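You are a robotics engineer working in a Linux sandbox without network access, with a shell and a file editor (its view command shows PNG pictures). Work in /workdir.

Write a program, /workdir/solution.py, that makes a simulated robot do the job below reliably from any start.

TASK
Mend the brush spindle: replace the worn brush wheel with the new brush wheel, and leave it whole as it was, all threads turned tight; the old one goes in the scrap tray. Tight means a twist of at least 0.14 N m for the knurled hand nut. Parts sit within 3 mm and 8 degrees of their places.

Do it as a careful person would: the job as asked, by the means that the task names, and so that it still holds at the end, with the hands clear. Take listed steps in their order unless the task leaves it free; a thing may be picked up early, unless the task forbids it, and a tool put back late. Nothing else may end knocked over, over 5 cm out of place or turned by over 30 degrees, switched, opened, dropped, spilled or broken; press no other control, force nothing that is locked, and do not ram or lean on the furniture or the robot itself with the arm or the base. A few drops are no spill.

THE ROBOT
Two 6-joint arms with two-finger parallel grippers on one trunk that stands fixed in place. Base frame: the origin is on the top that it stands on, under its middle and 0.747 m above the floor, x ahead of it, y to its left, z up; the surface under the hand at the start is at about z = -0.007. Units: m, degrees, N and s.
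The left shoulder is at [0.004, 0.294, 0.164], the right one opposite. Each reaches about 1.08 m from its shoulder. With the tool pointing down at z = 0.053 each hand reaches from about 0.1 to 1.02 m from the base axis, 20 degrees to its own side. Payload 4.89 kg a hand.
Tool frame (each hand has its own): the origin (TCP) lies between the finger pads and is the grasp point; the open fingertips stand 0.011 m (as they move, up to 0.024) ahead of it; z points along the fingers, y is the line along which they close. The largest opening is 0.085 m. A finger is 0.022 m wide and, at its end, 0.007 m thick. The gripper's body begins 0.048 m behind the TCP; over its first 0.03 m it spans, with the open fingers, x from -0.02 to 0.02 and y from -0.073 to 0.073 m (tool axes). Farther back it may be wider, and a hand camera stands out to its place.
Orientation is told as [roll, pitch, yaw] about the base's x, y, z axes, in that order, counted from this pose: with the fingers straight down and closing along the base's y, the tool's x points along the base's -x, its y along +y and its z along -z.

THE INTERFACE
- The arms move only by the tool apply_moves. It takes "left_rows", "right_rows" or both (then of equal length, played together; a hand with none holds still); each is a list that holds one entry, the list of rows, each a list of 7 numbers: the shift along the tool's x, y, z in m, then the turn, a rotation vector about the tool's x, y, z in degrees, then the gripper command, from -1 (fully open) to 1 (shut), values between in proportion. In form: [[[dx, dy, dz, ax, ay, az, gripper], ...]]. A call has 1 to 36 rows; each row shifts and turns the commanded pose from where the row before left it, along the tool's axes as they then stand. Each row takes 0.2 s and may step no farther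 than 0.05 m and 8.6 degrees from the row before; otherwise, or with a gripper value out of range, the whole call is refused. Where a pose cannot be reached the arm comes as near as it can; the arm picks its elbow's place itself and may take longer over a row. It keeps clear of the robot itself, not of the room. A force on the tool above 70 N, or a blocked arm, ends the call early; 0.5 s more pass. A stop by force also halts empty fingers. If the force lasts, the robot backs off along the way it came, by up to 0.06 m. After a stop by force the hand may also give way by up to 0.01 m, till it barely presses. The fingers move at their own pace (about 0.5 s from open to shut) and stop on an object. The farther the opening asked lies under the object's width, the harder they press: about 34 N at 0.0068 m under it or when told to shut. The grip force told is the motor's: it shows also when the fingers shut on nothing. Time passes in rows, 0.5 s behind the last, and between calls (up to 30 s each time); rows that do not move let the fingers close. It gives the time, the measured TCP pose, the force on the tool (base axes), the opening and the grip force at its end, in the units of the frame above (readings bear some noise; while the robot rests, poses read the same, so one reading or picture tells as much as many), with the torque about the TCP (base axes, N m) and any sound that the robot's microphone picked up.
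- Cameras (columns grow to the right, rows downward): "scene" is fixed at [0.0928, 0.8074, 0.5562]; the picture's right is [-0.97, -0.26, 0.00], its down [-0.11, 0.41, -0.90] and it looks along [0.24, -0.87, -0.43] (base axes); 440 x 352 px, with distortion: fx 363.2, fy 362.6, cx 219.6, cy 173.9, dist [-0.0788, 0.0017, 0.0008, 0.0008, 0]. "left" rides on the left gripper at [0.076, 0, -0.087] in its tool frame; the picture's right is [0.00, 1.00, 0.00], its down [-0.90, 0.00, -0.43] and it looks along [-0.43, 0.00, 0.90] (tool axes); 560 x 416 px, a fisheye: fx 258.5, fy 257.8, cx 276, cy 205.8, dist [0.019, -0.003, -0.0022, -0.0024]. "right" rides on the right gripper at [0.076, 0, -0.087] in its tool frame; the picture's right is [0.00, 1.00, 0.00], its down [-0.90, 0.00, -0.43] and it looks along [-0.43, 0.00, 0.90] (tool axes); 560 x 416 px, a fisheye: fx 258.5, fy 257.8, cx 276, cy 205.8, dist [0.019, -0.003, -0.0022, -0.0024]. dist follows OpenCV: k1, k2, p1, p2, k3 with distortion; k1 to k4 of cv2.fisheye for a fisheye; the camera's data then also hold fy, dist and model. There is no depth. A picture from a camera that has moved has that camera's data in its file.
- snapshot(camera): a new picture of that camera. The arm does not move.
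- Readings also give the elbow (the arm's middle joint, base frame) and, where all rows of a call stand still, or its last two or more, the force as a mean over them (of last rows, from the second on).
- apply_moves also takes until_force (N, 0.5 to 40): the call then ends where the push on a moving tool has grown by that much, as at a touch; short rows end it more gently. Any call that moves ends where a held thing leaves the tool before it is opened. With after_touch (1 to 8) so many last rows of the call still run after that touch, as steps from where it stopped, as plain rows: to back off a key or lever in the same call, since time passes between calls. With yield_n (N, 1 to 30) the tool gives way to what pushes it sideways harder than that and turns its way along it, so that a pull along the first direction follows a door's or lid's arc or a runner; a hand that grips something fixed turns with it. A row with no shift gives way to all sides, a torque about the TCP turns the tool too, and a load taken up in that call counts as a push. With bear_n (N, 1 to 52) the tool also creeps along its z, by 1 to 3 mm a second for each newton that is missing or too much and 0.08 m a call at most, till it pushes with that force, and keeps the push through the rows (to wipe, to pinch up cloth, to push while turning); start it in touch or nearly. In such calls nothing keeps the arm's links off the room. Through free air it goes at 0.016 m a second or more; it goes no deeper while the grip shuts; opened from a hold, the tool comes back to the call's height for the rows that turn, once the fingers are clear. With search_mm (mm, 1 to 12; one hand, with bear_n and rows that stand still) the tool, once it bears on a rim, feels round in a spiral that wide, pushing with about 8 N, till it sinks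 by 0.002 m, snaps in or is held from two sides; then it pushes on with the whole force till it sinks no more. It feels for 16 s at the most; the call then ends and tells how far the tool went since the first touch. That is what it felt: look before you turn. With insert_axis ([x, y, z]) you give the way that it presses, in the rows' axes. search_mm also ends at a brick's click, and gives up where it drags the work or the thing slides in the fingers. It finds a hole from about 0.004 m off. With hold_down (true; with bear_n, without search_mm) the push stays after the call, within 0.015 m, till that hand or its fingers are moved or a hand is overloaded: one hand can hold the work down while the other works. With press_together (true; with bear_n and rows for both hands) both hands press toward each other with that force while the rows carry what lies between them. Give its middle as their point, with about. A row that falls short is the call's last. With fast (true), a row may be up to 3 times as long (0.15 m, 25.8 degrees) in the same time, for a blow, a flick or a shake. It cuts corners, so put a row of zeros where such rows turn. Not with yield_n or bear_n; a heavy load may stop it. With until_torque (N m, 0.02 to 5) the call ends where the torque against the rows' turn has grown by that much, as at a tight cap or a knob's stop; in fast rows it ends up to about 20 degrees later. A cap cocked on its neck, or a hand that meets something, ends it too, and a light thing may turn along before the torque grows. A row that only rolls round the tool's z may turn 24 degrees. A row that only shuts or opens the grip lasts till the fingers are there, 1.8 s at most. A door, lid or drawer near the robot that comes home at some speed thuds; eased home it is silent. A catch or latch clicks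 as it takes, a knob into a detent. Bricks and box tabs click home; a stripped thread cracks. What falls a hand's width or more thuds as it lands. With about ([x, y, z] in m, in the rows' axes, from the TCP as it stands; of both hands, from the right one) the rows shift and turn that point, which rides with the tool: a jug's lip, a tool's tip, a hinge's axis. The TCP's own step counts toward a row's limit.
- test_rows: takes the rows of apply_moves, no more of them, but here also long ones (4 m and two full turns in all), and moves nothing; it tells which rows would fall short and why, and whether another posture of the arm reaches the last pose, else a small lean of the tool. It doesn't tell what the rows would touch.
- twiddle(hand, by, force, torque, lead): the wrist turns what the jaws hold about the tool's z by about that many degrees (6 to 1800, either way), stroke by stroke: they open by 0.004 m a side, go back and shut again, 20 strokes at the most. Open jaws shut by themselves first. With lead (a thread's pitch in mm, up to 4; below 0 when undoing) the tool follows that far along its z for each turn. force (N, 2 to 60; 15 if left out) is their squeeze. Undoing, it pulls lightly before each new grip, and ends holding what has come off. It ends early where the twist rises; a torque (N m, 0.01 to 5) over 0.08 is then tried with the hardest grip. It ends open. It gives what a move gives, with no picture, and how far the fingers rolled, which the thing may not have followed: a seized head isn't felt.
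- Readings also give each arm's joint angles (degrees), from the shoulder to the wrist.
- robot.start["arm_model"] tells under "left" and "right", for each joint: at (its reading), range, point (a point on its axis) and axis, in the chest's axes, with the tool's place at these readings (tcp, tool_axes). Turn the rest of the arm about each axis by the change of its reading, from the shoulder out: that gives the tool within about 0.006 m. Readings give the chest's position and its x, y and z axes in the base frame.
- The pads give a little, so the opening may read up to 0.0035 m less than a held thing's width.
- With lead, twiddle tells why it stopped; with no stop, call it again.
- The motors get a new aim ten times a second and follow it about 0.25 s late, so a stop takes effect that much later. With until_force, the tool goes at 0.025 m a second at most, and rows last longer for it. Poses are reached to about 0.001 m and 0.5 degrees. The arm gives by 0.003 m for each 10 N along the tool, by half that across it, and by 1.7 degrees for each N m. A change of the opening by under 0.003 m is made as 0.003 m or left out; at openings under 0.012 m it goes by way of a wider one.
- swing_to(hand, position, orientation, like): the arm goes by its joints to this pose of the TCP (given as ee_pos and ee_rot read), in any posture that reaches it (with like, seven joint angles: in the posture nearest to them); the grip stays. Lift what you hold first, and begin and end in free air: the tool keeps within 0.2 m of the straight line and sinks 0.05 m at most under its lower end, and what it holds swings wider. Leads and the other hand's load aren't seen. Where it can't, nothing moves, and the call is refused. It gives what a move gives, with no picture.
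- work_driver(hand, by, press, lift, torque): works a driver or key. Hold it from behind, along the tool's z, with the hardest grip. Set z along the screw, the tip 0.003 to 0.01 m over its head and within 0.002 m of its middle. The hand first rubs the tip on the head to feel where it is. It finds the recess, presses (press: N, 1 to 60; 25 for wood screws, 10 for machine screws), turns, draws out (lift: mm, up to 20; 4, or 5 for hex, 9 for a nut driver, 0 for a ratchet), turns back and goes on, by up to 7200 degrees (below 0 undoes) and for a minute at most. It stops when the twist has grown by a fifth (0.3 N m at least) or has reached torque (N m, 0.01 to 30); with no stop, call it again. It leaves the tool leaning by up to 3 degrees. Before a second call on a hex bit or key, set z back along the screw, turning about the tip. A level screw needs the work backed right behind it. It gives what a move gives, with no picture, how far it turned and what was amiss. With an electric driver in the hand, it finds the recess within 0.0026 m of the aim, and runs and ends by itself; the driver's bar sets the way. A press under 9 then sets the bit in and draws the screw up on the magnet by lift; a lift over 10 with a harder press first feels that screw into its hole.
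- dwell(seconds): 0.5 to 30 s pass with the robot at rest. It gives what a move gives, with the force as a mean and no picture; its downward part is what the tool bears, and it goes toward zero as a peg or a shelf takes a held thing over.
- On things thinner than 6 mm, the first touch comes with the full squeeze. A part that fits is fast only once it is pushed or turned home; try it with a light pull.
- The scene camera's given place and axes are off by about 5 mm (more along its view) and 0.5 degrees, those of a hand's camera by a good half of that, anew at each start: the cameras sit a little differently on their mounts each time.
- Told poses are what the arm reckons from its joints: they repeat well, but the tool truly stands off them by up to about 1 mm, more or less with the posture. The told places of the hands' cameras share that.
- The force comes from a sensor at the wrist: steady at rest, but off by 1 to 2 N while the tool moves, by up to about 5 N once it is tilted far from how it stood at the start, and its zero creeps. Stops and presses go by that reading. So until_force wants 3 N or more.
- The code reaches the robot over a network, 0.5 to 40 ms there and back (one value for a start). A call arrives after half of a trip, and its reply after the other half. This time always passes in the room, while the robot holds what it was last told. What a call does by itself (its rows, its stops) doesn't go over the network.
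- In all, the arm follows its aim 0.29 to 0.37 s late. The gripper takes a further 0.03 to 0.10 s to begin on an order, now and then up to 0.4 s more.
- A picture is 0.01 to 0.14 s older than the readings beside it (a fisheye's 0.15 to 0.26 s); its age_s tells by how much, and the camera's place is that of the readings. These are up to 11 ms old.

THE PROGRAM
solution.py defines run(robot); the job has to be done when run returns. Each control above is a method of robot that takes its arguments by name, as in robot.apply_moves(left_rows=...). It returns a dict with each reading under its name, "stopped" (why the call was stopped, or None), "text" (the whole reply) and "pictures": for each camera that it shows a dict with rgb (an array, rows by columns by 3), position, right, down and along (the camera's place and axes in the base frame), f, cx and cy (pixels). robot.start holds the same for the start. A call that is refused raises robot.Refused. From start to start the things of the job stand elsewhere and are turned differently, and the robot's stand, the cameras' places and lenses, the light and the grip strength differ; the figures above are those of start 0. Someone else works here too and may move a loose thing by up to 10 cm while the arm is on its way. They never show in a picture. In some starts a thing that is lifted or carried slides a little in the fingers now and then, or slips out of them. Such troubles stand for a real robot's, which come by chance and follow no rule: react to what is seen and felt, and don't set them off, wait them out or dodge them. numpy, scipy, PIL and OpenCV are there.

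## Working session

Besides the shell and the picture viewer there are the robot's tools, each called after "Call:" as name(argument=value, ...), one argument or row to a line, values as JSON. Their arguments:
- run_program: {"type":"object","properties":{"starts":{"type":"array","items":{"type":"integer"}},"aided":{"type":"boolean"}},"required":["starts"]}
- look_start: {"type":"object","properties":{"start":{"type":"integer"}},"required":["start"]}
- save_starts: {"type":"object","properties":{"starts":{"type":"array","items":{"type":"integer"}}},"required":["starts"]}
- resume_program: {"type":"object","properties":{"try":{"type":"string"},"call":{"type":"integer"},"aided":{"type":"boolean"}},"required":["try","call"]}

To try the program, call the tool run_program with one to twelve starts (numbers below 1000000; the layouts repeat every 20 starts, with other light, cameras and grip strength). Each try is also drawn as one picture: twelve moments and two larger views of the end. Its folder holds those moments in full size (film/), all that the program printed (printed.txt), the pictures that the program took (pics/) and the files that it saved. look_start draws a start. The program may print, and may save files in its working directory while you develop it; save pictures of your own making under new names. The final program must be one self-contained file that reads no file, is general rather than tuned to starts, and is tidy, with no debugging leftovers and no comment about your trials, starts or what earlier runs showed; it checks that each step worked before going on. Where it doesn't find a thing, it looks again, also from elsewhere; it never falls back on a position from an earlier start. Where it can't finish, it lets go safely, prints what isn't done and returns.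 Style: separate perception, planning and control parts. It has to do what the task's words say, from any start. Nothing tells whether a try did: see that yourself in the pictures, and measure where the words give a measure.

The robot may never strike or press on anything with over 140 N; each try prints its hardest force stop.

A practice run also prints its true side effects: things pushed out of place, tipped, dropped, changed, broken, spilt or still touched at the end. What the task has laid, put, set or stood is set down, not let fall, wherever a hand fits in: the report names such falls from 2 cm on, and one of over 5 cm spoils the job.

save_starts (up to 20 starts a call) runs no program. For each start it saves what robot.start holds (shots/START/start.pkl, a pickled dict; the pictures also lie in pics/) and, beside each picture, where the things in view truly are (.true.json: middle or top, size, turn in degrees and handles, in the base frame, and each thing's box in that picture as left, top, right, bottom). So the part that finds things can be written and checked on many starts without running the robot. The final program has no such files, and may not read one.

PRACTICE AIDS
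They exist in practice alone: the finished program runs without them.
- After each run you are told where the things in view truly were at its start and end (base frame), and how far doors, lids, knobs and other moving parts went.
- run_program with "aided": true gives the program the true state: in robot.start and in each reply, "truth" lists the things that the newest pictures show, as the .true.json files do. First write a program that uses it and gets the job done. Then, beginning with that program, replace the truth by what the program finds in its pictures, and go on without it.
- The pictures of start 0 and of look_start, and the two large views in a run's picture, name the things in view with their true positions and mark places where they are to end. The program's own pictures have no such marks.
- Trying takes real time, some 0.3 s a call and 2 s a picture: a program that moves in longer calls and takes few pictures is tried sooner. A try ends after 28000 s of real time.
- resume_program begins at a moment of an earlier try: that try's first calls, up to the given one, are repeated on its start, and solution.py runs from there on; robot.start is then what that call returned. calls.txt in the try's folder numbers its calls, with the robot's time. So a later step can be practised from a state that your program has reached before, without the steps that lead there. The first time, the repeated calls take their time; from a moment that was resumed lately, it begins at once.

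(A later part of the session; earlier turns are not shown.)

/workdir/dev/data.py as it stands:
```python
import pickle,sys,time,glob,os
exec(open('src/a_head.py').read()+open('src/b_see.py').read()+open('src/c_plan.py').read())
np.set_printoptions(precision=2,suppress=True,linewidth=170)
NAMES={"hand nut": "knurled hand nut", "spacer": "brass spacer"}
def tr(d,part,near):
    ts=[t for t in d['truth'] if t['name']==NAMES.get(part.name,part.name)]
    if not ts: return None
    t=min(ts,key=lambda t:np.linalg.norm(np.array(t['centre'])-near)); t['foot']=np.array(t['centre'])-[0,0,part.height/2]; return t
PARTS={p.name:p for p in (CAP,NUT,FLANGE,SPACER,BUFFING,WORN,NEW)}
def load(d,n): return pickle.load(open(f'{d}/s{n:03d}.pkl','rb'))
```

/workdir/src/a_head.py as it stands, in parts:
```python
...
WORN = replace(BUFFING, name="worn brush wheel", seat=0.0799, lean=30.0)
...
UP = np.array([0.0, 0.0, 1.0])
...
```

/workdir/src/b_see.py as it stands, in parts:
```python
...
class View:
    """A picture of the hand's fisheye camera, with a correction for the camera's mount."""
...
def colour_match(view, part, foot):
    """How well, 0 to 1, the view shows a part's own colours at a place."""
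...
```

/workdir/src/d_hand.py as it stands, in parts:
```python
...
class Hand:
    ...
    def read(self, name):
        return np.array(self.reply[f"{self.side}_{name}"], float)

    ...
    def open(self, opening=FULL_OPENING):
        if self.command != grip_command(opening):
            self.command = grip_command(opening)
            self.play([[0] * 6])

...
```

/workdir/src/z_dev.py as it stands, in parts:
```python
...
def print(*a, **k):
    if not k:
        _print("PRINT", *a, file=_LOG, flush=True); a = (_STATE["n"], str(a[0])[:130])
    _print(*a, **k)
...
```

```bash
cd /workdir; cat src/e_job.py
```

```text
# =======================================================================================
# Control: the job
# =======================================================================================

ATTEMPTS = 8
HOVER = 0.05
OVERLOOK = PIN_TOP + 0.04  # height of the empty hand over the spindle
STROKE = 2 * ROLL_LIMIT
TIGHT = 0.30               # N m; the task asks for 0.14
# What to try when a part catches on the end of the shaft: shifts along and across the
# fingers' width, and a twist.
NUDGES = ((0, 0, 0), (0, 0, 9), (0, 0, -9), (0.0012, 0, 0), (-0.0012, 0, 0), (0, 0.0012, 0),
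          (0, -0.0012, 0), (0, 0, 18), (0, 0, 27), (0, 0, -18), (0, 0, -27))


class Job:
    def __init__(self, robot):
        self.hand, self.idle_hand = Hand(robot, "left"), Hand(robot, "right")
        self.setbacks = (Trouble, robot.Refused)
        self.bench = None
        self.hold = None
        self.shaft_corner = None       # direction of a corner of the hexagonal shaft

    def steps(self):
        """Each step can be begun anew after a setback."""
        yield "find the spindle, the tray and the new wheel", self.survey
        for part in (CAP, NUT, FLANGE, BUFFING, SPACER):
            yield f"take off the {part.name}", partial(self.strip, part)
        yield "lay the worn brush wheel in the scrap tray", self.scrap
        yield "fit the new brush wheel", partial(self.fit, NEW)
        yield "fit the spacer and the buffing wheel", self.fit_spacer_and_wheel
        yield "fit the clamp flange", partial(self.fit, FLANGE)
        yield "screw the hand nut tight", self.fit_nut
        yield "press the end cap on", self.fit_cap

    def attempt(self, step):
        """Do a step, clearing up after each setback; True if it worked."""
        for count in range(ATTEMPTS):
            try:
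                if count:
                    self.recover()
                step()
                return True
            except self.setbacks as setback:
                print(f"Setback: {setback}")
        return False

    def recover(self):
        """Empty the hand, lift it clear and see whether the stand is still in its place."""
        hand, bench = self.hand, self.bench
        if bench is None:
            return
        if self.hold and apart(self.held_foot, bench.spindle) < 0.01:
            on_thread = self.hold.part is NUT and self.held_height < THREAD_TOP + 0.0025
            if on_thread or not hand.holds(self.hold.part) or not self.lift_off():
                self.leave_on_spindle()
        if self.hold and hand.opening > 0.004:
            self.park()
        self.let_go()
        self.sight_on_spindle(max(bench.stack, key=bench.stack.get))

    def give_up(self):
        """Let go safely: if the part cannot be parked, lower it till it rests on something."""
        hand = self.hand
        if not self.attempt(self.recover):
            with suppress(*self.setbacks):
                if self.hold:
                    hand.feel(hand.pose.at(self.bench.table), TOUCH, CREEP)
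                self.let_go()

    @property
    def held_foot(self):
        return self.hold.foot_at(self.hand.pose)

    @property
    def held_height(self):
        return self.held_foot[2] - self.bench.table

    # ----- getting about -----

    def travel(self, goal):
        """Go round whatever is in the way; gently with a wheel, to which a spacer may cling."""
        hand, hold = self.hand, self.hold
        hand.move(*self.bench.route(hand.pose, goal, hand.opening, hold),
                  step=GENTLE if hold and hold.part.keyed else BRISK)

    def first_reachable(self, poses):
        hand = self.hand
        for pose in islice(poses, 10):
            way = self.bench.route(hand.pose, pose.shifted(HOVER * UP), hand.opening, self.hold)
            if hand.can_follow(way + [pose]):
                return pose
        raise Trouble("no free pose was within the arm's reach")

    # ----- finding things -----

    def look_round(self):
        """Views of the whole table; asked for more, it adds views from further places."""
        hand, views = self.hand, []
        for lookouts in LOOKOUTS:
            hand.open()
            for place in lookouts:
                goal = Pose(np.array(place))
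                if self.bench:
                    self.travel(goal)
                else:
                    hand.move(hand.pose.at(goal.tcp[2]), goal)
                views.append(hand.look())
            yield views

    def survey(self):
        self.idle_hand.move(Pose(RIGHT_PARK))
        for views in self.look_round():
            cap = find_spindle(views)
            if cap is not None and chart_bench(views, cap):
                break
        else:
            raise Trouble("the spindle, the tray or the new wheel was not seen")
        self.bench = chart_bench(views, self.measure_cap(cap, views))
        if self.bench is None:
            raise Trouble("the tray or the new wheel was not seen")

    def measure_cap(self, cap, far_views):
        """The end cap's foot by sight and touch; this also corrects the camera's mount."""
        hand, views = self.hand, []
        for shift, yaw, lean in MOUNT_VIEWS:
            hand.play(hand.rows_through([Pose(cap + CAP.height * UP + shift, yaw, lean)], BRISK))
            views.append(hand.look())
        _, cap = calibrate(views + far_views, cap)
        hand.open(0.0)
        hand.move(Pose(cap + (ON_CAP + 0.008) * UP))
        if not hand.feel(hand.pose.shifted(-0.018 * UP), 3.5, CREEP / 2):
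            raise Trouble("the end cap was not felt where it was seen")
        hand.mount, cap = calibrate(views, at_height(cap, hand.tcp[2] - ON_CAP), height_known=True)
        hand.move(hand.pose.shifted(0.02 * UP))
        for view in far_views:
            view.remount(hand.mount)
        return cap

    def see_tray(self):
        for views in self.look_round():
            tray = find_tray(views, self.bench.table)
            if tray:
                self.bench.tray = tray
                return
        raise Trouble("the scrap tray was not seen")

    def sight_on_spindle(self, part):
        """Whether a part is seen on the spindle. Follows the stand if two views show it moved."""
        hand, bench = self.hand, self.bench
        hand.open()
        elsewhere = []
        for yaw in (0.0, 70.0, -70.0):
            self.travel(Pose(bench.spindle + OVERLOOK * UP, yaw))
            seen = locate_part(hand.look(), part, bench.spindle, bench.spindle_levels(part))
            note("spindle", part, seen, bench.seat(part))
            if seen is None:
                continue
            if abs(seen.foot[2] - bench.seat(part)[2]) < 0.003:
                if any(apart(seen.foot, foot) < 0.0015 for foot in elsewhere):
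                    bench.spindle = at_height(seen.foot, bench.table)
                elsewhere.append(seen.foot)
            if apart(seen.foot, bench.spindle) < 0.0025:
                bench.put(part, seen.foot)
                return True
        return False

    def sight_loose(self, part, place):
        """Look for a part lying near a place and note where it is; gives the sighting or None."""
        seen = locate_part(self.hand.look(), part, place, self.bench.levels(part, place))
        note("table", part, seen, place)
        self.bench.loose.pop(part, None)
        if seen:
            self.bench.put(part, seen.foot)
        return seen

    def whereabouts(self, part):
        """Places at which to look for a loose part: where it was last, then all over."""
        bench = self.bench
        if part in bench.loose:
            yield bench.loose.pop(part)
        for views in self.look_round():
            for foot in likely_places(views, part, bench.table)[:4]:
                if all(apart(foot, place) > other.radius for other, place in bench.loose.items()):
                    yield foot

    def see_hold(self):
        """Correct the hold by a picture; gives the size of the correction."""
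        hand, hold = self.hand, self.hold
        view = hand.look()
        self.check_hold()
        foot = hand.tcp + hand.axes @ hold.foot
        seen = sight_held_part(view, hold.part, foot, hand.pose.yaw)
        note("hold", hold.part, seen, foot)
        if seen.support < 0.5:
            raise Trouble(f"the {hold.part.name} sits askew in the fingers")
        self.hold = replace(hold, foot=hand.axes.T @ (seen.foot - hand.tcp))
        return apart(seen.foot, foot)

    def check_hold(self):
        if not self.hand.holds(self.hold.part):
            raise Trouble(f"the {self.hold.part.name} slipped in the fingers")

    # ----- gripping and letting go -----

    def grip(self, part, foot, yaw):
        """Come down on a part and shut the fingers; True if they have it."""
        hand, hold = self.hand, Hold.planned(part)
        pose = hold.pose(foot, yaw)
        hand.move(pose.shifted(0.03 * UP))
        if part.keyed:
            view = hand.look()
            corner = hexagon_angle(view, part, fit_part(view, part, foot, LEVEL, 0.002))
            hold = replace(hold, corner=corner - yaw)
        hand.open(part.width + 0.018)
        if not (hand.approach(pose) and hand.shut_on(part)):
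            self.let_go()
            return False
        self.hold = replace(hold, foot=hand.axes.T @ (foot - hand.tcp) * [1, 0, 1])
        return True

    def grip_on_spindle(self, part):
        """Grip a part if it is on the spindle; False if it is not."""
        bench = self.bench
        if part in bench.loose:
            return False
        if self.sight_on_spindle(part) or part in bench.stack:
            foot = bench.spindle + bench.stack[part] * UP
            pose = self.first_reachable(bench.grips(Hold.planned(part), foot, ignored=["spindle"]))
            self.travel(pose.at(bench.table + OVERLOOK))
            if self.grip(part, foot, pose.yaw):
                if part is BUFFING and self.shaft_corner is None:
                    self.shaft_corner = self.hold.corner + pose.yaw
                return True
        bench.forget(part)
        return False

    def pick_up(self, part):
        """Find a loose part and grip it."""
        bench = self.bench
        self.hand.open()
        for foot in self.whereabouts(part):
            for _ in range(3):
                poses = bench.grips(Hold.planned(part), foot)
                if not poses:
                    break
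                pose = self.first_reachable(poses)
                self.travel(pose.shifted(HOVER * UP))
                seen = self.sight_loose(part, foot)
                if not seen:
                    break
                if apart(seen.foot, foot) < 0.008 and self.grip(part, seen.foot, pose.yaw):
                    return
                foot = seen.foot
        raise Trouble(f"the {part.name} was not found where it can be gripped")

    def let_go(self):
        """Open a little, rise clear, then open fully."""
        hand, bench = self.hand, self.bench
        self.hold = None
        hand.open(hand.opening + 0.018)
        height = bench.table + OVERLOOK
        if apart(hand.tcp, bench.spindle) > 0.03:
            height = min(height, hand.tcp[2] + HOVER)
        if height > hand.tcp[2] + 0.002:
            hand.move(hand.pose.at(height))
        hand.open()

    def leave_on_spindle(self):
        self.bench.put(self.hold.part, self.held_foot)
        self.let_go()

    def touch_down(self, pose):
        """Lower the held part till it touches; gives how far above the pose that was."""
        hand = self.hand
        self.travel(pose.shifted(0.04 * UP))
        if not (hand.feel(pose.shifted(0.016 * UP), TOUCH)
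                or hand.feel(pose.shifted(-0.016 * UP), 4.0, CREEP)):
            raise Trouble(f"the {self.hold.part.name} did not come to stand")
        if hand.opening < 0.004:
            raise Trouble(f"the {self.hold.part.name} slipped out of the fingers")
        note("set", self.hold.part, Sighting(hand.tcp, None, 0), pose.tcp)
        return hand.tcp[2] - pose.tcp[2]

    def leave_lying(self):
        part, foot = self.hold.part, self.held_foot
        self.let_go()
        if not self.sight_loose(part, foot):
            raise Trouble(f"the {part.name} is not where it was set down")

    def park(self):
        """Set the held part down on a free spot.

        An early touch means that something lies there, unless it is just as early at the
        next spot: then the part has slid in the fingers, or a spacer clings under it.
        """
        hand, bench, expected = self.hand, self.bench, 0.0
        for _ in range(4):
            pose = self.first_reachable(bench.parking_places(self.hold, hand.pose.yaw))
            early = self.touch_down(pose)
            if early < 0.003 or abs(early - expected) < 0.003:
                return self.leave_lying()
            expected = early
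            bench.avoid(self.held_foot, self.hold.part.radius)
        raise Trouble(f"no free spot was found for the {self.hold.part.name}")

    # ----- taking the stack apart -----

    def lift_off(self):
        """Draw the held part straight up off the spindle; True if it came."""
        hand, part = self.hand, self.hold.part
        clear = hand.pose.shifted((self.bench.above_pin(part) - self.held_foot) * UP)
        if part is CAP:
            stopped = hand.play(hand.rows_through([clear], CREEP))
        else:
            stopped = hand.feel(clear, PUSH)
        return not stopped and hand.holds(part)

    def fetch(self, part):
        """Take a part from wherever it is."""
        if not self.grip_on_spindle(part):
            return self.pick_up(part)
        if part is NUT:
            self.unscrew()
        if not self.lift_off():
            self.check_hold()
            raise Trouble(f"the {part.name} did not come off the spindle")
        self.bench.forget(part)

    def regrip_nut(self, roll):
        """Take the nut anew with the last joint at the given angle."""
        hand = self.hand
        if abs(hand.last_joint - roll) < 10:
            return
        pose = Pose(at_height(self.bench.spindle, hand.pose.tcp[2])).rolled_to(roll)
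        hand.open(NUT.width + 0.012)
        hand.roll(hand.pose.yaw - pose.yaw)
        hand.move(pose)
        hand.shut_on(NUT)
        self.check_hold()
        self.hold = replace(self.hold, foot=self.hold.foot * [0, 0, 1])

    def resists_pull(self):
        """Whether what is held stays where it is under a light pull."""
        hand = self.hand
        start = hand.pose
        resists = hand.feel(start.shifted(0.004 * UP), 4.0, CREEP / 2)
        self.check_hold()
        if resists:
            hand.move(start)
        return resists

    def unscrew(self):
        for _ in range(12):
            if self.held_height > THREAD_TOP - 0.001 and not self.resists_pull():
                return
            self.regrip_nut(-ROLL_LIMIT)
            if self.hand.roll(-STROKE, -PITCH * STROKE / 360):
                raise Trouble("the hand nut did not turn")
        raise Trouble("the hand nut did not come off its thread")

    def strip(self, part):
        if part is SPACER and self.bench.stands_on_spacer(BUFFING):
            self.bench.forget(SPACER)
        else:
            self.fetch(part)
            self.park()

    def scrap(self):
        bench = self.bench
        self.see_tray()
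        self.fetch(WORN)
        poses = bench.grips(self.hold, bench.tray[0], self.hand.pose.yaw, ignored=["tray"])
        if self.touch_down(self.first_reachable(poses)) > 0.006:
            raise Trouble("the worn brush wheel did not reach the floor of the tray")
        self.leave_lying()
        self.see_tray()
        if not bench.in_tray(bench.loose[WORN], margin=0.035):
            raise Trouble("the worn brush wheel is not in the tray")

    # ----- building it up again -----

    def bring_over_pin(self):
        """Carry the held part to above the pin, turned as it has to go on."""
        bench, part = self.bench, self.hold.part
        self.see_hold()
        if part is NUT:
            yaw = Pose(bench.seat(NUT)).rolled_to(ROLL_LIMIT).yaw
        else:
            yaws = (self.shaft_corner - self.hold.corner + np.arange(0, 360, 60) if part.keyed
                    else np.arange(0, 360, 15))
            yaw = self.first_reachable(
                bench.grips(self.hold, bench.seat(part), yaws=yaws, ignored=["spindle"])).yaw
        self.travel(self.hold.pose(bench.above_pin(part), yaw))
        if self.see_hold() > 0.0012:
            raise Trouble(f"the {part.name} slid in the fingers")
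        self.hand.move(self.hold.pose(bench.above_pin(part) - 0.006 * UP, yaw))

    def slide_down(self, depth):
        """Lower the held part till it stops; True if its foot has then reached `depth`."""
        hand = self.hand
        for force, limits in [(TOUCH, {})] + 4 * [(PUSH, {"yield_n": 3.0})]:
            before = self.held_height
            beyond = hand.pose.shifted((min(depth - before, 0.0) - 0.006) * UP)
            touched = hand.feel(beyond, force, CREEP, **limits)
            self.check_hold()
            note("lower", self.hold.part, Sighting(self.held_foot, None, 0), self.bench.spindle + depth * UP)
            if not touched:
                raise Trouble(f"the {self.hold.part.name} found nothing to rest on")
            if self.held_height < depth + 0.0022:
                return True
            if limits and before - self.held_height < 0.001:
                break
        return False

    def thread_on(self, part, depth):
        """Bring a part from wherever it is down the spindle, till its foot rests at `depth`."""
        hand, bench = self.hand, self.bench
        if not self.grip_on_spindle(part):
            self.pick_up(part)
            self.bring_over_pin()
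        yaw = hand.pose.yaw
        for along, across, twist in NUDGES:
            if twist and not part.keyed:
                continue
            if along or across or twist:
                foot = bench.spindle + turn(yaw * UP) @ (along, across, self.held_height + 0.004)
                hand.feel(hand.pose.shifted(0.004 * UP), PUSH)
                hand.feel(self.hold.pose(foot, yaw + twist), TOUCH)
            if self.slide_down(depth):
                return
            if self.held_height < SHAFT_TOP - 0.004:
                break
        raise Trouble(f"the {part.name} did not go down the shaft")

    def fit(self, part):
        self.thread_on(part, part.seat)
        self.leave_on_spindle()

    def fit_spacer_and_wheel(self):
        """A spacer that clings under the wheel goes on with it; the wheel's height proves it."""
        bench = self.bench
        if not bench.stands_on_spacer(BUFFING) and BUFFING not in bench.stack:
            self.fit(SPACER)
        self.fit(BUFFING)

    def fit_nut(self):
        hand = self.hand
        self.thread_on(NUT, THREAD_TOP)
        for stroke in range(12):
            self.regrip_nut(ROLL_LIMIT)
            if hand.roll(STROKE, PITCH * STROKE / 360, until_torque=0.09) and self.tighten():
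                break
            if stroke == 0 and not self.resists_pull():
                self.lift_off()
                raise Trouble("the hand nut did not take its thread")
        else:
            raise Trouble("the hand nut did not come tight")
        note("nut", NUT, Sighting(self.held_foot, None, 0), self.bench.seat(NUT))
        if self.held_height > NUT.seat + 0.003:
            self.unscrew()
            raise Trouble("the hand nut jammed above its seat")
        self.leave_on_spindle()

    def tighten(self):
        """Turn on in small steps as far as the wrist can; True once the twist is reached."""
        hand = self.hand
        while hand.last_joint > -ROLL_LIMIT:
            hand.roll(4.0 if hand.read("ft_torque")[2] < 0.6 * TIGHT else 2.0)
            self.check_hold()
            if hand.read("ft_torque")[2] > TIGHT:
                hand.rest()
                if hand.read("ft_torque")[2] > 0.9 * TIGHT:
                    return True
        return False

    def fit_cap(self):
        """Set the cap on the pin, then press on it with the shut fingers till it snaps."""
        hand = self.hand
        hand.sounds = ""
        self.thread_on(CAP, CAP.seat + 0.002)
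        self.leave_on_spindle()
        top = replace(hand.pose, tcp=self.bench.seat(CAP) + ON_CAP * UP)
        hand.open(0.0)
        hand.move(top.shifted(0.006 * UP))
        for force in (15, 25, 40):
            hand.feel(top.shifted(-0.02 * UP), force, CREEP)
            note("cap " + hand.sounds, CAP, Sighting(hand.tcp, None, 0), top.tcp)
            if "snap" in hand.sounds:
                break
        hand.move(top.shifted(0.1 * UP))
        hand.open()
        if "snap" not in hand.sounds:
            self.fetch(CAP)
            raise Trouble("the end cap did not snap on")


def run(robot):
    job = Job(robot)
    steps = list(job.steps())
    for index, (name, step) in enumerate(steps):
        log("STEP", name)
        if not job.attempt(step):
            job.give_up()
            print("Not done: " + "; ".join(name for name, _ in steps[index:]))
            return
    print("The spindle is mended and the worn wheel lies in the scrap tray.")
```

```bash
cd /workdir; cat src/z_dev.py dev/build.sh dev/t12.py dev/end.py dev/ed.py; ls runs dev
```

```text
import pickle, time, traceback, sys
_T0 = time.time()
_LOG = open("log.txt", "w")
_STATE = {"truth": {}, "n": 0, "snap": 0, "t": 0}
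def log(*a):
    print(*a, file=_LOG, flush=True)
def _f(x, k=1, d=1):
    return "[" + " ".join(f"{v*k:.{d}f}" for v in np.ravel(x)) + "]"
_NAMES = {"end cap": "end cap", "hand nut": "knurled hand nut", "spacer": "brass spacer", "lower spacer": "brass spacer"}
_print = print
def print(*a, **k):
    if not k:
        _print("PRINT", *a, file=_LOG, flush=True); a = (_STATE["n"], str(a[0])[:130])
    _print(*a, **k)
def note(tag, part, seen, expected):
    if seen is None:
        return log("NOTE", tag, part.name, f"snap {_STATE['snap'] - 1}", "UNSEEN")
    t = _STATE["truth"].get(_NAMES.get(part.name, part.name))
    err = "" if t is None else f"vs truth {_f(seen.foot + part.height / 2 * UP - t['centre'], 1000)} tilt {t['tilt']} yaw {t['yaw']}"
    log("NOTE", tag, part.name, f"snap {_STATE['snap'] - 1}", _f(seen.foot - expected, 1000), f"sup {seen.support:.2f}", err)
class Proxy:
    def __init__(s, r):
        s.r = r; s.start = r.start; s.Refused = r.Refused; s.last = r.start
    def __getattr__(s, name):
        def call(**kw):
            who = ">".join(f.name for f in traceback.extract_stack()[-6:-1] if f.name not in ("run", "play", "<module>", "_run"))
            out = getattr(s.r, name)(**kw)
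            _STATE["n"] += 1
            if "truth" in out:
                _STATE["truth"] = {t["name"]: t for t in out["truth"]}
            if name == "snapshot":
                pic = dict(out["pictures"][kw["camera"]]); L = s.last
                pic.update(ee_pos=L["left_ee_pos"], ee_rot=L["left_ee_rot"], opening=L["left_opening"], truth=out.get("truth"), who=who, mount=_STATE["job"].hand.mount, hold=_STATE["job"].hold and astuple(_STATE["job"].hold), spindle=_STATE["job"].bench and _STATE["job"].bench.spindle)
                pickle.dump(pic, open(f"s{_STATE['snap']:03d}.pkl", "wb")); log(_STATE["n"], "SNAP", _STATE["snap"], who); _STATE["snap"] += 1
            elif name == "test_rows":
                log(_STATE["n"], "TEST", out["text"][:150].replace("\n", " "))
            else:
                s.last = L = out
                extra = {a: b for a, b in L.items() if not a.startswith(("left", "right", "chest", "stopped")) and a not in ("text", "pictures", "truth", "time", "arm_model")}
                hold = _STATE["job"].hold; w = ""
                t = hold and _STATE["truth"].get(_NAMES.get(hold.part.name, hold.part.name))
                if t:
                    R = attitude(*L["left_ee_rot"][::-1]); H = turn(L["left_ee_rot"][2] * UP)
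                    w = f"| in hand {_f(H.T @ (np.array(t['centre']) - hold.part.height / 2 * UP - L['left_ee_pos'] - R @ hold.foot), 1000)} t{t['tilt']}"
                log(_STATE["n"], f"t{L['time']}", who[-38:], _f(L["left_ee_pos"], 1000), _f(L["left_ee_rot"]), "F", _f(L.get("left_mean force", L["left_wrist_force"])), "Tz", L["left_ft_torque"][2], "op", L["left_opening"], L["left_gripper_force"], ("STOP " + L["stopped"][:130]) if L["stopped"] else "", extra or "", w)
            return out
        return call
_run = run
_init = Job.__init__
def _init2(self, robot):
    _STATE["job"] = self; _init(self, robot)
Job.__init__ = _init2
def run(robot):
    p = Proxy(robot)
    try:
        _run(p)
    except Exception as e:
        log(traceback.format_exc()); print("FAILED", repr(e)[:200])
        if isinstance(e, Trouble):
            _STATE["job"].hand.look()
    print(f"robot {p.last['time']} s, real {time.time() - _T0:.0f} s, calls {_STATE['n']}")
cd /workdir; cat src/a_head.py src/b_see.py src/c_plan.py src/d_hand.py src/e_job.py src/z_dev.py > solution.py; python3 -m pyflakes solution.py 2>/dev/null; python3 -c "compile(open('solution.py').read(),'s','exec')"
import sys; sys.argv.append('x'); exec(open('dev/t11.py').read())
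def sharp(view,part,s,angles,half=0.003,lo=0.0068,hi=0.0096):
    outward=np.stack([np.cos(np.radians(angles)),np.sin(np.radians(angles)),0*angles],-1); along=np.cross(UP,outward)
    r=np.arange(lo,hi,0.0002)[:,None,None,None]; t=np.linspace(-half,half,15)[None,:,None,None]
    c=view.colours_at(s.foot+part.height*UP+r*outward+t*along)[0]
    g=np.diff(c,axis=0)
    return (g.mean(1)**2).sum((0,-1))
A=np.arange(0,360,.5)
def m1(v,p,s):
    return np.argmax(sharp(v,p,s,A).reshape(6,-1).sum(0))*.5+30
def m2(v,p,s):
    return np.argmax(np.sqrt(sharp(v,p,s,A,.0038)).reshape(6,-1).sum(0))*.5+30
def tensor(view,part,s,a,half=0.0026,lo=.007,hi=.0096,mode=0):
    for _ in range(2):
        ang=np.radians(a+30+np.arange(6)*60); outward=np.stack([np.cos(ang),np.sin(ang),0*ang],-1); along=np.cross(UP,outward)
        r=np.arange(lo,hi,0.0002)[:,None,None,None]; t=np.arange(-half,half+1e-6,.0002)[None,:,None,None]
        c=view.colours_at(s.foot+part.height*UP+r*outward+t*along)[0]
        gr,gt=np.gradient(c,axis=(0,1)); z=((gr+1j*gt)**2).sum((0,1,3)); tot=(gr**2+gt**2).sum((0,1,3))
        d=np.degrees(np.angle(z))/2; coh=abs(z)/tot
        if mode==0: a+=np.median(d)
        else:
            w=1/(1.01-coh)**2*(abs(d)<15)+1e-6; a+=(w*d).sum()/w.sum()
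    return a
report(hexagon_angle,m1,m2,lambda v,p,s:tensor(v,p,s,hexagon_angle(v,p,s)),lambda v,p,s:tensor(v,p,s,hexagon_angle(v,p,s),mode=1))
# summary of end states from the last truth in the logs' snapshots is not complete; use printed + log
import sys,re
for d in sys.argv[1:]:
    L=open(d+'/log.txt').read().split('\n'); step=''; out=[]
    for i,l in enumerate(L):
        if l.startswith('STEP'): step=l[5:]
        if l.startswith('PRINT Setback'):
            p=[x for x in L[max(0,i-3):i] if 'in hand' in x]
            out.append(f"   {step}: {re.sub(r'stopped in row.*hand.: |; the commanded.*','',l[15:])} {p[-1].split('|')[-1] if p else ''}")
    low=[(m[1][:3],round(float(m[2]))) for l in L for m in [re.match(r'NOTE lower (.*) snap \d+ \[\S+ \S+ (\S+)\]',l)] if m and abs(float(m[2]))>1.5]
    print(d[5:],' '.join(f'{a}{b}' for a,b in low)); print(*out,sep='\n',end='\n' if out else '')
def sub(path, old, new, n=1):
    s=open(path).read(); assert s.count(old)>=1,(path,old); open(path,'w').write(s.replace(old,new) if n==0 else s.replace(old,new,n))
def between(path, a, b, new):
    s=open(path).read(); i=s.index(a); j=s.index(b,i) if b else len(s); open(path,'w').write(s[:i]+new+s[j:])
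A,B,C,D,E,Z='src/a_head.py','src/b_see.py','src/c_plan.py','src/d_hand.py','src/e_job.py','src/z_dev.py'
dev:
M007.npy
at.sh
build.sh
cal.pkl
data.py
e1.py
e10.py
e11.py
e2.py
e3.py
e4.py
e5.py
e6.py
e7.py
e8.py
e9.py
ed.py
end.py
hex.pkl
lg.sh
lib.py
lib2.py
mont.py
pr.sh
slides.py
src_v1
stats.py
t1.py
t10.py
t11.py
t12.py
t2.py
t3.py
t4.py
t5.py
t6.py
t7.py
t8.py
t9.py

runs:
002_start0
003_start0
004_start0
005_start0
006_start0
007_start0
008_start0
009_start0
009_start1
009_start10
009_start11
009_start16
009_start17
009_start18
009_start19
009_start3
009_start5
010_start1
010_start11
011_start10
011_start12
011_start15
011_start17
011_start2
011_start3
011_start4
011_start5
011_start6
011_start7
011_start8
011_start9
012_start15
013_start15
014_start15
015_start15
016_start15
017_start15
018_start15
019_start15
020_start15
021_start4
022_start15
022_start2
022_start5
023_start15
023_start2
023_start5
023_start9
024_start9
025_start20
025_start21
025_start23
025_start24
025_start26
025_start27
025_start28
025_start30
025_start31
025_start32
025_start33
025_start34
tmp
```

```bash
cd /workdir; cat dev/t11.py dev/at.sh dev/stats.py; grep -n "fell short" runs/025_start27/log.txt | head; sed -n '/STEP lay/,$p' runs/025_start27/log.txt | cut -c1-210 | head -60
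```

```text
exec(open('dev/data.py').read())
from collections import defaultdict
X=pickle.load(open('dev/hex.pkl','rb'))
def views():
    for name,ctx,f,foot,yaw in X:
        p=pickle.load(open(f,'rb')); yield name,ctx,f,View(p,p['mount']),Sighting(foot,np.eye(3),1),yaw
def report(*fns):
    R=defaultdict(list); W=[]
    for name,ctx,f,v,s,yaw in views():
        e=[wrap(fn(v,PARTS[name],s)-yaw-30,60) for fn in fns]; R[name,ctx].append(e)
        u=v.project(s.foot+.025*UP).astype(int); W.append((abs(e[-1]),np.asarray(v.picture['rgb'])[u[1]-30:u[1]+30,u[0]-30:u[0]+30,::-1].copy()))
    for k,r in sorted(R.items()):
        r=np.array(r); print(f'{k[0][:7]:8s}{k[1]:16s}{len(r):3d}',' | '.join(f'{c.mean():5.1f}±{c.std():.1f} max {abs(c).max():4.1f}' for c in r.T))
    W.sort(key=lambda w:-w[0]); ims=[cv2.resize(w[1],None,fx=3.5,fy=3.5,interpolation=cv2.INTER_CUBIC) for w in W[:10]]
    cv2.imwrite('v/m.png',np.vstack([np.hstack(ims[:5]),np.hstack(ims[5:])]))
if len(sys.argv)==1: report(hexagon_angle)
# usage: at.sh run call before after
grep -v "^ \|^Trace\|^$\|SNAP\|>rest" runs/$1/log.txt | grep -B$3 -A$4 "^$2 " | sed 's/stopped in row/r/; s/(left hand): the force on the tool changed by[^|{]*/force /; s/(left hand): //; s/; the commanded pose[^|{]*/ /; s/^\([0-9]* t[0-9.]*\) [a-z_>]*>\([a-z_]*>[a-z_]*\) /\1 \2 /; s/  */ /g' | cut -c1-190
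import re,sys,numpy as np
from collections import defaultdict
R=defaultdict(list)
for d in sys.argv[1:]:
    for l in open(d+'/log.txt'):
        m=re.match(r'NOTE (\w+) (.*) snap (\d+) \[(.*?)\] sup ([\d.]+)',l)
        if m: R[m[1],m[2]].append([*map(float,m[4].split()),float(m[5])])
        elif 'UNSEEN' in l: print(d[5:],l.strip())
for k,r in sorted(R.items()):
    r=np.array(r); e=np.hypot(r[:,0],r[:,1])
    print(f'{k[0]:8s}{k[1][:12]:13s}{len(r):3d} xy med {np.median(e):.1f} max {e.max():.1f} z {r[:,2].min():.1f}..{r[:,2].max():.1f}'+(f' sup {np.median(r[:,3]):.2f} min {r[:,3].min():.2f}' if r[:,3].max() else ''))
228:PRINT Setback: the arm fell short of its goal
267:PRINT Setback: the arm fell short of its goal
305:PRINT Setback: the arm fell short of its goal
342:PRINT Setback: the arm fell short of its goal
379:PRINT Setback: the arm fell short of its goal
416:PRINT Setback: the arm fell short of its goal
454:PRINT Setback: the arm fell short of its goal
492:PRINT Setback: the arm fell short of its goal
STEP lay the worn brush wheel in the scrap tray
171 t269.2 see_tray>look_round>travel>move [360.7 360.7 439.3] [-0.1 -0.1 -0.2] F [-0.1 -0.1 0.0] Tz -0.02 op 0.0851 0.0   
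172 t270.2 scrap>see_tray>look_round>look>rest [360.9 360.8 439.3] [-0.1 0.0 -0.2] F [-0.3 -0.0 -0.2] Tz -0.02 op 0.0851 0.1   
173 SNAP 21 attempt>scrap>see_tray>look_round>look
174 t273.9 see_tray>look_round>travel>move [330.8 181.1 439.2] [-0.1 -0.1 -0.2] F [-0.1 -0.3 0.0] Tz -0.02 op 0.0851 0.1   
175 t275.0 scrap>see_tray>look_round>look>rest [330.5 180.8 439.9] [-0.1 0.0 -0.2] F [-0.2 -0.5 -0.3] Tz -0.02 op 0.0851 0.0   
176 SNAP 22 attempt>scrap>see_tray>look_round>look
177 t278.5 see_tray>look_round>travel>move [300.9 20.6 399.3] [-0.1 -0.1 -0.2] F [0.3 0.3 -0.1] Tz -0.03 op 0.0851 0.0   
178 t279.5 scrap>see_tray>look_round>look>rest [301.2 20.7 399.5] [-0.1 0.0 -0.2] F [0.0 0.1 -0.3] Tz -0.04 op 0.0851 0.1   
179 SNAP 23 attempt>scrap>see_tray>look_round>look
180 t282.1 n_spindle>sight_on_spindle>travel>move [321.4 -23.4 205.6] [0.0 0.0 -0.2] F [-0.2 0.2 0.1] Tz 0.0 op 0.0851 0.2   
181 t283.2 _on_spindle>sight_on_spindle>look>rest [321.2 -23.2 205.6] [-0.1 0.0 -0.2] F [-0.0 0.0 0.1] Tz -0.01 op 0.0851 0.0   
182 SNAP 24 scrap>fetch>grip_on_spindle>sight_on_spindle>look
NOTE spindle worn brush wheel snap 24 [-0.3 -0.1 0.0] sup 0.89 vs truth [-0.1 0.3 -0.2] tilt 0 yaw -33.0
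183 TEST every row is in reach
184 t285.1 fetch>grip_on_spindle>travel>move [326.1 -23.4 206.3] [-0.2 30.0 -0.1] F [1.1 -2.5 0.5] Tz -0.14 op 0.0851 0.1   
185 t286.2 fetch>grip_on_spindle>grip>move [325.8 -22.8 141.4] [-0.2 30.1 -0.1] F [1.1 -2.1 0.2] Tz -0.1 op 0.0851 0.1   
186 t287.2 fetch>grip_on_spindle>grip>look>rest [325.8 -22.8 141.6] [-0.2 29.9 -0.1] F [1.1 -2.0 0.2] Tz -0.09 op 0.0851 0.1   
187 SNAP 25 scrap>fetch>grip_on_spindle>grip>look
188 t288.6 fetch>grip_on_spindle>grip>open [325.8 -22.8 141.6] [-0.2 29.9 -0.1] F [1.2 -2.0 0.2] Tz -0.1 op 0.0562 0.0   
189 t290.5 grip_on_spindle>grip>approach>feel [326.2 -22.8 111.6] [-0.2 30.0 -0.1] F [1.8 -2.0 0.2] Tz -0.1 op 0.0562 0.0   
190 t292.3 grip_on_spindle>grip>shut_on>open [326.3 -23.1 111.7] [0.1 30.1 0.0] F [1.5 -2.4 0.3] Tz -0.1 op 0.0384 38.7   
191 t297.9 scrap>fetch>lift_off>feel [325.8 -23.0 230.6] [0.1 30.1 0.0] F [1.7 -1.9 -0.7] Tz -0.09 op 0.0384 39.2   | in hand [-0.8 -0.1 0.3] t0
192 TEST left hand would fall short: row 2 (row 2: joint 3 at its end (1 is at the shoulder); short by 0.003 m and 1.0 degrees; another posture of the arm reac
193 TEST every row is in reach
194 t305.1 scrap>touch_down>travel>move [364.9 -242.9 74.4] [-0.3 30.0 -74.9] F [1.9 1.7 0.7] Tz 0.17 op 0.0384 38.8   | in hand [-0.2 -0.1 0.5] t0
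195 t306.8 attempt>scrap>touch_down>feel [365.3 -243.0 50.5] [-0.3 30.0 -74.9] F [2.1 2.0 0.7] Tz 0.19 op 0.0384 38.8   | in hand [-0.4 -0.5 0.4] t0
196 t309.6 attempt>scrap>touch_down>feel [365.4 -243.1 35.3] [-0.3 30.0 -74.9] F [2.0 1.2 2.3] Tz 0.15 op 0.0384 38.4 STOP stopped in row 12 (left hand): the force on the tool changed by as much as was asked; t
NOTE set worn brush wheel snap 25 [1.1 0.4 -0.5] sup 0.00 vs truth [1.4 -6.1 40.8] tilt 0 yaw -107.0
197 t310.7 scrap>leave_lying>let_go>open [365.4 -243.1 35.3] [-0.3 30.0 -74.9] F [2.0 1.6 1.5] Tz 0.16 op 0.0562 0.0   
198 t311.8 scrap>leave_lying>let_go>move [365.0 -242.6 85.6] [-0.3 29.9 -74.9] F [1.8 1.8 0.8] Tz 0.14 op 0.0562 0.1   
199 t313.0 scrap>leave_lying>let_go>open [364.9 -242.6 85.6] [0.1 30.0 -74.7] F [1.9 2.0 0.8] Tz 0.18 op 0.0851 0.0   
200 t314.0 crap>leave_lying>sight_loose>look>rest [364.9 -242.6 85.6] [0.1 30.0 -74.7] F [1.9 2.0 0.8] Tz 0.16 op 0.0851 0.0   
201 SNAP 26 attempt>scrap>leave_lying>sight_loose>look
NOTE table worn brush wheel snap 26 [0.7 0.4 0.5] sup 1.00 vs truth [-0.6 -0.3 -0.1] tilt 0 yaw -107.0
202 t316.0 see_tray>look_round>travel>move [364.1 -241.2 235.9] [0.2 29.5 -74.7] F [1.9 1.8 0.9] Tz 0.16 op 0.0851 0.1   
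PRINT Setback: the arm fell short of its goal
203 t319.1 recover>sight_on_spindle>travel>move [320.6 -23.1 207.4] [0.1 0.2 -0.2] F [0.0 -0.5 -0.3] Tz -0.01 op 0.0851 0.0   
204 t320.1 mpt>recover>sight_on_spindle>look>rest [320.5 -23.2 207.2] [0.1 0.2 -0.3] F [0.0 -0.3 -0.0] Tz 0.0 op 0.0851 0.0   
205 SNAP 27 attempt>recover>sight_on_spindle>look
NOTE spindle lower spacer snap 27 [-0.3 -0.3 0.0] sup 0.66 vs truth [-91.1 -143.9 68.9] tilt 0 yaw -33.0
206 t324.4 see_tray>look_round>travel>move [361.7 360.0 441.5] [0.1 0.1 -0.3] F [0.1 0.2 -0.3] Tz -0.01 op 0.0851 0.0   
207 t325.4 scrap>see_tray>look_round>look>rest [361.7 360.0 441.4] [0.1 0.2 -0.3] F [0.2 -0.1 -0.2] Tz -0.01 op 0.0851 0.1   
208 SNAP 28 attempt>scrap>see_tray>look_round>look
209 t329.2 see_tray>look_round>travel>move [330.9 180.0 440.0] [0.1 0.1 -0.3] F [-0.1 -0.6 -0.5] Tz -0.01 op 0.0851 0.1   
210 t330.2 scrap>see_tray>look_round>look>rest [331.2 180.1 440.0] [0.1 0.2 -0.3] F [0.1 -0.4 -0.5] Tz -0.02 op 0.0851 0.0   
211 SNAP 29 attempt>scrap>see_tray>look_round>look
212 t333.7 see_tray>look_round>travel>move [300.1 20.3 399.7] [0.1 0.2 -0.3] F [-0.2 0.1 -0.3] Tz -0.01 op 0.0851 0.0   
213 t334.8 scrap>see_tray>look_round>look>rest [300.3 20.3 399.6] [0.1 0.2 -0.3] F [-0.0 -0.1 -0.2] Tz 0.0 op 0.0851 0.0   
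214 SNAP 30 attempt>scrap>see_tray>look_round>look
215 TEST left hand would fall short: row 3 (row 3: joint 3 at its end (1 is at the shoulder); short by 0.012 m and 3.0 degrees; another posture of the arm reac
216 TEST left hand would fall short: row 3 (row 3: joint 3 at its end (1 is at the shoulder); short by 0.007 m and 1.0 degrees; another posture of the arm reac
217 TEST every row is in reach
218 t339.1 fetch>pick_up>travel>move [367.7 -233.1 85.6] [-0.1 30.1 44.7] F [0.1 -3.4 -0.8] Tz -0.12 op 0.0851 0.1   
219 t340.1 fetch>pick_up>sight_loose>look>rest [367.6 -233.1 85.7] [-0.2 30.1 44.7] F [0.0 -3.4 -0.5] Tz -0.12 op 0.0851 0.0   
220 SNAP 31 scrap>fetch>pick_up>sight_loose>look
NOTE table worn brush wheel snap 31 [0.0 0.0 0.0] sup 1.00 vs truth [-0.6 -0.3 -0.1] tilt 0 yaw -107.0
221 t341.2 fetch>pick_up>grip>move [368.0 -233.3 65.4] [-0.2 30.1 44.7] F [0.1 -3.2 -0.6] Tz -0.12 op 0.0851 0.1   
222 t342.3 fetch>pick_up>grip>look>rest [368.0 -233.2 65.3] [-0.2 30.1 44.7] F [0.1 -3.3 -0.6] Tz -0.12 op 0.0851 0.0   
223 SNAP 32 scrap>fetch>pick_up>grip>look
```

View /workdir/start0/pics/000_scene.png

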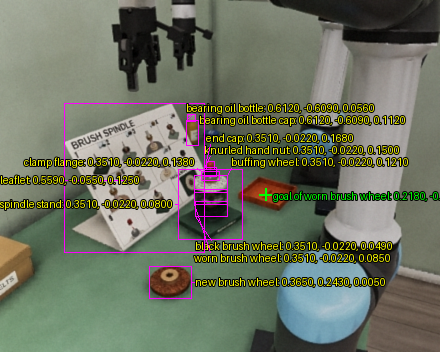

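```bash
cd /workdir; grep -l "fell short" runs/025*/log.txt runs/023*/log.txt; for f in $(grep -l "fell short" runs/025*/log.txt | grep -v start27); do grep -B4 -A2 "Setback: the arm fell" $f | cut -c1-260; done; grep -h "TEST" runs/025*/log.txt | grep -v "every row" | sed 's/^[0-9]* //' | sed 's/[0-9.]\+/N/g' | sort | uniq -c | sort -rn | cut -c1-200; grep -B1 "Setback: the arm fell" runs/025_start27/log.txt | grep -v "PRINT\|^--" | cut -c1-150
```

```text
runs/025_start27/log.txt
runs/023_start2/log.txt
      6 TEST left hand would fall short: row N (row N: joint N at its end (N is at the shoulder); short by N m and N degrees; another posture of the arm reac
202 t316.0 see_tray>look_round>travel>move [364.1 -241.2 235.9] [0.2 29.5 -74.7] F [1.9 1.8 0.9] Tz 0.16 op 0.0851 0.1   
236 t363.6 see_tray>look_round>travel>move [365.5 -241.3 224.4] [0.0 30.0 -59.7] F [2.2 0.6 0.4] Tz 0.16 op 0.0851 0.1   
269 t410.7 see_tray>look_round>travel>move [364.9 -240.6 229.6] [0.0 29.7 -59.9] F [2.3 1.0 1.0] Tz 0.2 op 0.0851 0.1   
301 t457.6 see_tray>look_round>travel>move [365.9 -241.1 225.2] [0.1 29.9 -59.8] F [2.1 1.2 0.7] Tz 0.17 op 0.0851 0.1   
333 t504.8 see_tray>look_round>travel>move [365.1 -240.6 229.4] [0.1 29.7 -59.9] F [2.1 1.6 0.6] Tz 0.18 op 0.0851 0.0   
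365 t551.9 see_tray>look_round>travel>move [365.3 -240.7 228.0] [-0.1 29.8 -60.0] F [2.5 1.0 0.8] Tz 0.18 op 0.0851 0.1   
398 t599.2 see_tray>look_round>travel>move [364.4 -240.8 228.5] [0.0 29.8 -60.1] F [2.2 0.8 0.7] Tz 0.16 op 0.0851 0.1   
431 t646.4 see_tray>look_round>travel>move [364.4 -241.4 225.9] [-0.1 29.9 -59.8] F [2.5 0.6 0.7] Tz 0.16 op 0.0851 0.1   
```

```bash
cd /workdir; python3 - <<'E'
import pickle
s=pickle.load(open('shots/0/start.pkl','rb'))
print(s['arm_model']['right'])
E
head -3 runs/025_start27/calls.txt | cut -c1-400; ls shots | tr '\n' ' '; grep -n "RIGHT_PARK" -r dev/*.py dev/src_v1 | head
```

```text
{'at': [-9.9, -3.72, 0.0, 90.75, 86.97, 90.03, -9.89], 'range': [[-170.0, 170.0], [-95.0, 112.0], [0.0, 0.0], [2.0, 164.0], [-66.0, 273.0], [-170.0, 170.0], [-175.0, 175.0]], 'point': [[0.06, -0.42, 0.0], [0.0837, -0.2841, 0.0], [0.0837, -0.2841, 0.0], [0.034, -0.4084, 0.4241], [0.4197, -0.4757, 0.4444], [0.4415, -0.3506, 0.4444], [0.5399, -0.3678, 0.3443]], 'axis': [[0.0, 0.0, 1.0], [0.1719, 0.9851, 0.0], [0.0, 0.0, 0.0], [0.1719, 0.9851, 0.0], [-0.1719, -0.9851, 0.0], [-0.9851, 0.1719, 0.001], [-0.0011, -0.0003, -1.0]], 'slides': [False, False, False, False, False, False, False], 'tcp': [0.5398, -0.3678, 0.2023], 'tool_axes': [[-1.0, 0.0002, 0.0011], [0.0002, 1.0, -0.0003], [-0.0011, -0.0003, -1.0]]}
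1 3.1 s apply_moves
2 5.8 s apply_moves
3 6.9 s dwell
0 1 10 11 12 13 14 15 16 17 18 19 2 3 4 5 6 7 8 9 dev/src_v1/e_job.py:61:        right.move(Pose(RIGHT_PARK))
dev/src_v1/c_plan.py:8:RIGHT_PARK = np.array([0.30, -0.22, 0.66])
```

```bash
cd /workdir; grep -B5 -A2 "Setback: the arm fell" runs/023_start2/log.txt | cut -c1-260; python3 - <<'E'
import pickle,json,glob,numpy as np
for i in range(20):
    s=pickle.load(open(f'shots/{i}/start.pkl','rb'))
    T={}
    for f in glob.glob(f'shots/{i}/pics/*.true.json'):
        j=json.load(open(f))
        for t in (j if isinstance(j,list) else j.get('things',j)):
            T[t['name']]=t
    g=lambda n:np.round(T[n]['centre'][:2],2) if n in T and 'centre' in T[n] else None
    print(i,np.round(s['right_ee_pos'],2),g('spindle stand'),[ (n,g(n)) for n in T if 'tray' in n],g('new brush wheel'))
E
```

```text
175 t272.0 park>leave_lying>sight_loose>look>rest [268.4 -259.9 78.7] [0.0 -0.2 14.9] F [0.3 0.1 -0.0] Tz -0.01 op 0.0853 0.0   
176 SNAP 20 strip>park>leave_lying>sight_loose>look
NOTE table spacer snap 20 [-0.6 -0.2 -2.9] sup 0.86 vs truth [-0.2 -0.2 -0.5] tilt 0 yaw -31.0
STEP lay the worn brush wheel in the scrap tray
177 t274.3 see_tray>look_round>travel>move [268.5 -259.2 345.1] [0.0 -0.2 14.9] F [-0.1 0.1 -0.2] Tz 0.0 op 0.0853 0.1   
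PRINT Setback: the arm fell short of its goal
178 t277.5 recover>sight_on_spindle>travel>move [208.1 55.6 214.3] [-0.1 0.2 0.1] F [0.3 0.1 0.3] Tz 0.01 op 0.0853 0.1   
179 t278.5 mpt>recover>sight_on_spindle>look>rest [208.4 55.3 214.4] [-0.2 0.1 0.1] F [0.2 0.0 0.2] Tz 0.01 op 0.0853 0.0   
0 [ 0.54 -0.37  0.37] [ 0.35 -0.02] [('scrap tray inside', None)] [0.36 0.24]
1 [ 0.44 -0.18  0.46] [0.43 0.06] [('scrap tray inside', None)] [0.23 0.3 ]
2 [ 0.45 -0.14  0.41] [0.21 0.06] [('scrap tray inside', None), ('scrap tray', array([ 0.33, -0.12]))] [0.34 0.19]
3 [ 0.46 -0.12  0.43] [0.25 0.07] [('scrap tray inside', None)] [0.39 0.28]
4 [ 0.48 -0.29  0.42] [0.25 0.01] [('scrap tray inside', None)] [0.29 0.17]
5 [0.39 0.   0.37] [0.24 0.12] [('scrap tray inside', None), ('scrap tray', array([ 0.19, -0.11]))] [0.28 0.29]
6 [ 0.47 -0.03  0.43] [0.34 0.14] [('scrap tray inside', None)] [0.23 0.3 ]
7 [ 0.5  -0.36  0.46] [ 0.32 -0.02] [('scrap tray inside', None)] [0.33 0.2 ]
8 [ 0.47 -0.04  0.4 ] [0.35 0.12] [('scrap tray inside', None), ('scrap tray', array([ 0.34, -0.12]))] [0.31 0.28]
9 [ 0.52 -0.21  0.39] [0.31 0.05] [('scrap tray inside', None), ('scrap tray', array([ 0.33, -0.13]))] [0.26 0.25]
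10 [ 0.46 -0.11  0.39] [0.45 0.1 ] [('scrap tray inside', None), ('scrap tray', array([ 0.44, -0.1 ]))] [0.25 0.03]
11 [0.39 0.02 0.45] [0.23 0.21] [('scrap tray inside', None)] [0.45 0.14]
12 [ 0.48 -0.02  0.39] [0.45 0.14] [('scrap tray inside', None), ('scrap tray', array([ 0.26, -0.02]))] [0.27 0.15]
13 [ 0.47 -0.01  0.39] [0.41 0.21] [('scrap tray inside', None), ('scrap tray', array([ 0.32, -0.09]))] [0.37 0.37]
14 [ 0.38 -0.09  0.44] [0.37 0.12] [('scrap tray inside', None)] [0.36 0.32]
15 [ 0.47 -0.07  0.43] [0.39 0.17] [('scrap tray inside', None), ('scrap tray', array([ 0.42, -0.04]))] [0.21 0.33]
16 [ 0.47 -0.09  0.41] [0.36 0.08] [('scrap tray inside', None), ('scrap tray', array([ 0.34, -0.13]))] [0.46 0.25]
17 [0.47 0.01 0.42] [0.38 0.26] [('scrap tray inside', None), ('scrap tray', array([0.34, 0.02]))] [0.22 0.48]
18 [ 0.56 -0.01  0.35] [0.34 0.16] [('scrap tray inside', None)] [0.47 0.03]
19 [0.39 0.02 0.36] [0.44 0.3 ] [('scrap tray inside', None), ('scrap tray', array([0.39, 0.  ]))] [0.2  0.19]
```

```bash
cd /workdir; python3 - <<'E'
import glob,pickle,numpy as np,re
for d in sorted(glob.glob('runs/025*')+glob.glob('runs/023*')):
    last={}
    for f in sorted(glob.glob(d+'/s0*.pkl')):
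        p=pickle.load(open(f,'rb'))
        for t in p['truth'] or []:
            if 'centre' not in t: continue
            c=np.array(t['centre']); n=t['name']
            if n in last and c[2]<0.04 and last[n][0][2]<0.04 and np.linalg.norm(c-last[n][0])>0.012:
                print(d[5:],last[n][1],f[-8:-4],n,np.round(c-last[n][0],3),p['who'][-40:],'hand-dist',np.round(np.linalg.norm(np.array(p['ee_pos'][:2])-last[n][0][:2]),3))
            last[n]=(c,f[-8:-4])
E
```

```text
023_start5 s042 s043 clamp flange [-0.053  0.02   0.   ] attempt>recover>sight_on_spindle>look hand-dist 0.206
025_start21 s060 s061 clamp flange [ 0.059 -0.036  0.   ] fit>thread_on>pick_up>sight_loose>look hand-dist 0.001
025_start23 s043 s044 worn brush wheel [-0.012 -0.003  0.   ] tempt>scrap>leave_lying>sight_loose>look hand-dist 0.007
025_start26 s037 s038 buffing wheel [ 0.077 -0.01   0.   ] fit>thread_on>pick_up>grip>look hand-dist 0.001
```

```bash
cd /workdir; cat dev/data.py | head -20; cat > dev/t13.py <<'E'
exec(open('dev/data.py').read())
import glob
for d in sorted(glob.glob('runs/025*')+glob.glob('runs/023*')):
    P=[pickle.load(open(f,'rb')) for f in sorted(glob.glob(d+'/s0*.pkl'))]
    P=[p for p in P if 'see_tray' in p['who']]
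    if len(P)<6: continue
    t=[t for p in P[-3:] for t in p['truth'] if t['name']=='worn brush wheel']
    foot=np.array(t[-1]['centre'])-0.0125*UP
    print(d[5:],np.round(foot,3),[round(float(colour_match(View(p,p['mount']),WORN,foot)),2) for p in P[:3]+P[-3:]])
E
python3 dev/t13.py
```

```text
import pickle,sys,time,glob,os
exec(open('src/a_head.py').read()+open('src/b_see.py').read()+open('src/c_plan.py').read())
np.set_printoptions(precision=2,suppress=True,linewidth=170)
NAMES={"hand nut": "knurled hand nut", "spacer": "brass spacer"}
def tr(d,part,near):
    ts=[t for t in d['truth'] if t['name']==NAMES.get(part.name,part.name)]
    if not ts: return None
    t=min(ts,key=lambda t:np.linalg.norm(np.array(t['centre'])-near)); t['foot']=np.array(t['centre'])-[0,0,part.height/2]; return t
PARTS={p.name:p for p in (CAP,NUT,FLANGE,SPACER,BUFFING,WORN,NEW)}
def load(d,n): return pickle.load(open(f'{d}/s{n:03d}.pkl','rb'))
023_start15 [ 0.42 -0.04  0.  ] [0.0, 0.0, 0.0, 0.85, 0.89, 0.88]
023_start2 [ 0.33 -0.12  0.01] [0.0, 0.0, 0.0, 0.83, 0.87, 0.88]
023_start5 [ 0.19 -0.1  -0.  ] [0.0, 0.0, 0.0, 0.82, 0.87, 0.91]
023_start9 [ 0.33 -0.13 -0.  ] [0.0, 0.0, 0.0, 0.88, 0.89, 0.9]
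025_start20 [ 0.22 -0.2   0.  ] [0.0, 0.0, 0.0, 0.74, 0.84, 0.87]
025_start21 [ 0.47 -0.15  0.  ] [0.0, 0.0, 0.0, 0.83, 0.86, 0.8]
025_start23 [ 0.15 -0.14 -0.  ] [0.0, 0.0, 0.0, 0.66, 0.79, 0.86]
025_start24 [ 0.24 -0.2   0.  ] [0.0, 0.0, 0.0, 0.63, 0.73, 0.82]
025_start26 [ 0.13 -0.09 -0.  ] [0.0, 0.0, 0.0, 0.75, 0.84, 0.89]
025_start27 [ 0.36 -0.24 -0.01] [0.0, 0.0, 0.0, 0.82, 0.87, 0.9]
025_start28 [ 0.34 -0.12  0.  ] [0.0, 0.0, 0.0, 0.78, 0.84, 0.85]
025_start30 [ 0.44 -0.1  -0.  ] [0.0, 0.0, 0.0, 0.78, 0.86, 0.89]
025_start31 [ 0.19 -0.01 -0.  ] [0.0, 0.0, 0.0, 0.85, 0.88, 0.89]
025_start32 [ 0.26 -0.01 -0.  ] [0.0, 0.0, 0.0, 0.84, 0.89, 0.89]
025_start33 [ 0.32 -0.1   0.  ] [0.0, 0.0, 0.0, 0.73, 0.76, 0.8]
025_start34 [ 0.28 -0.1   0.  ] [0.0, 0.0, 0.0, 0.84, 0.88, 0.92]
```

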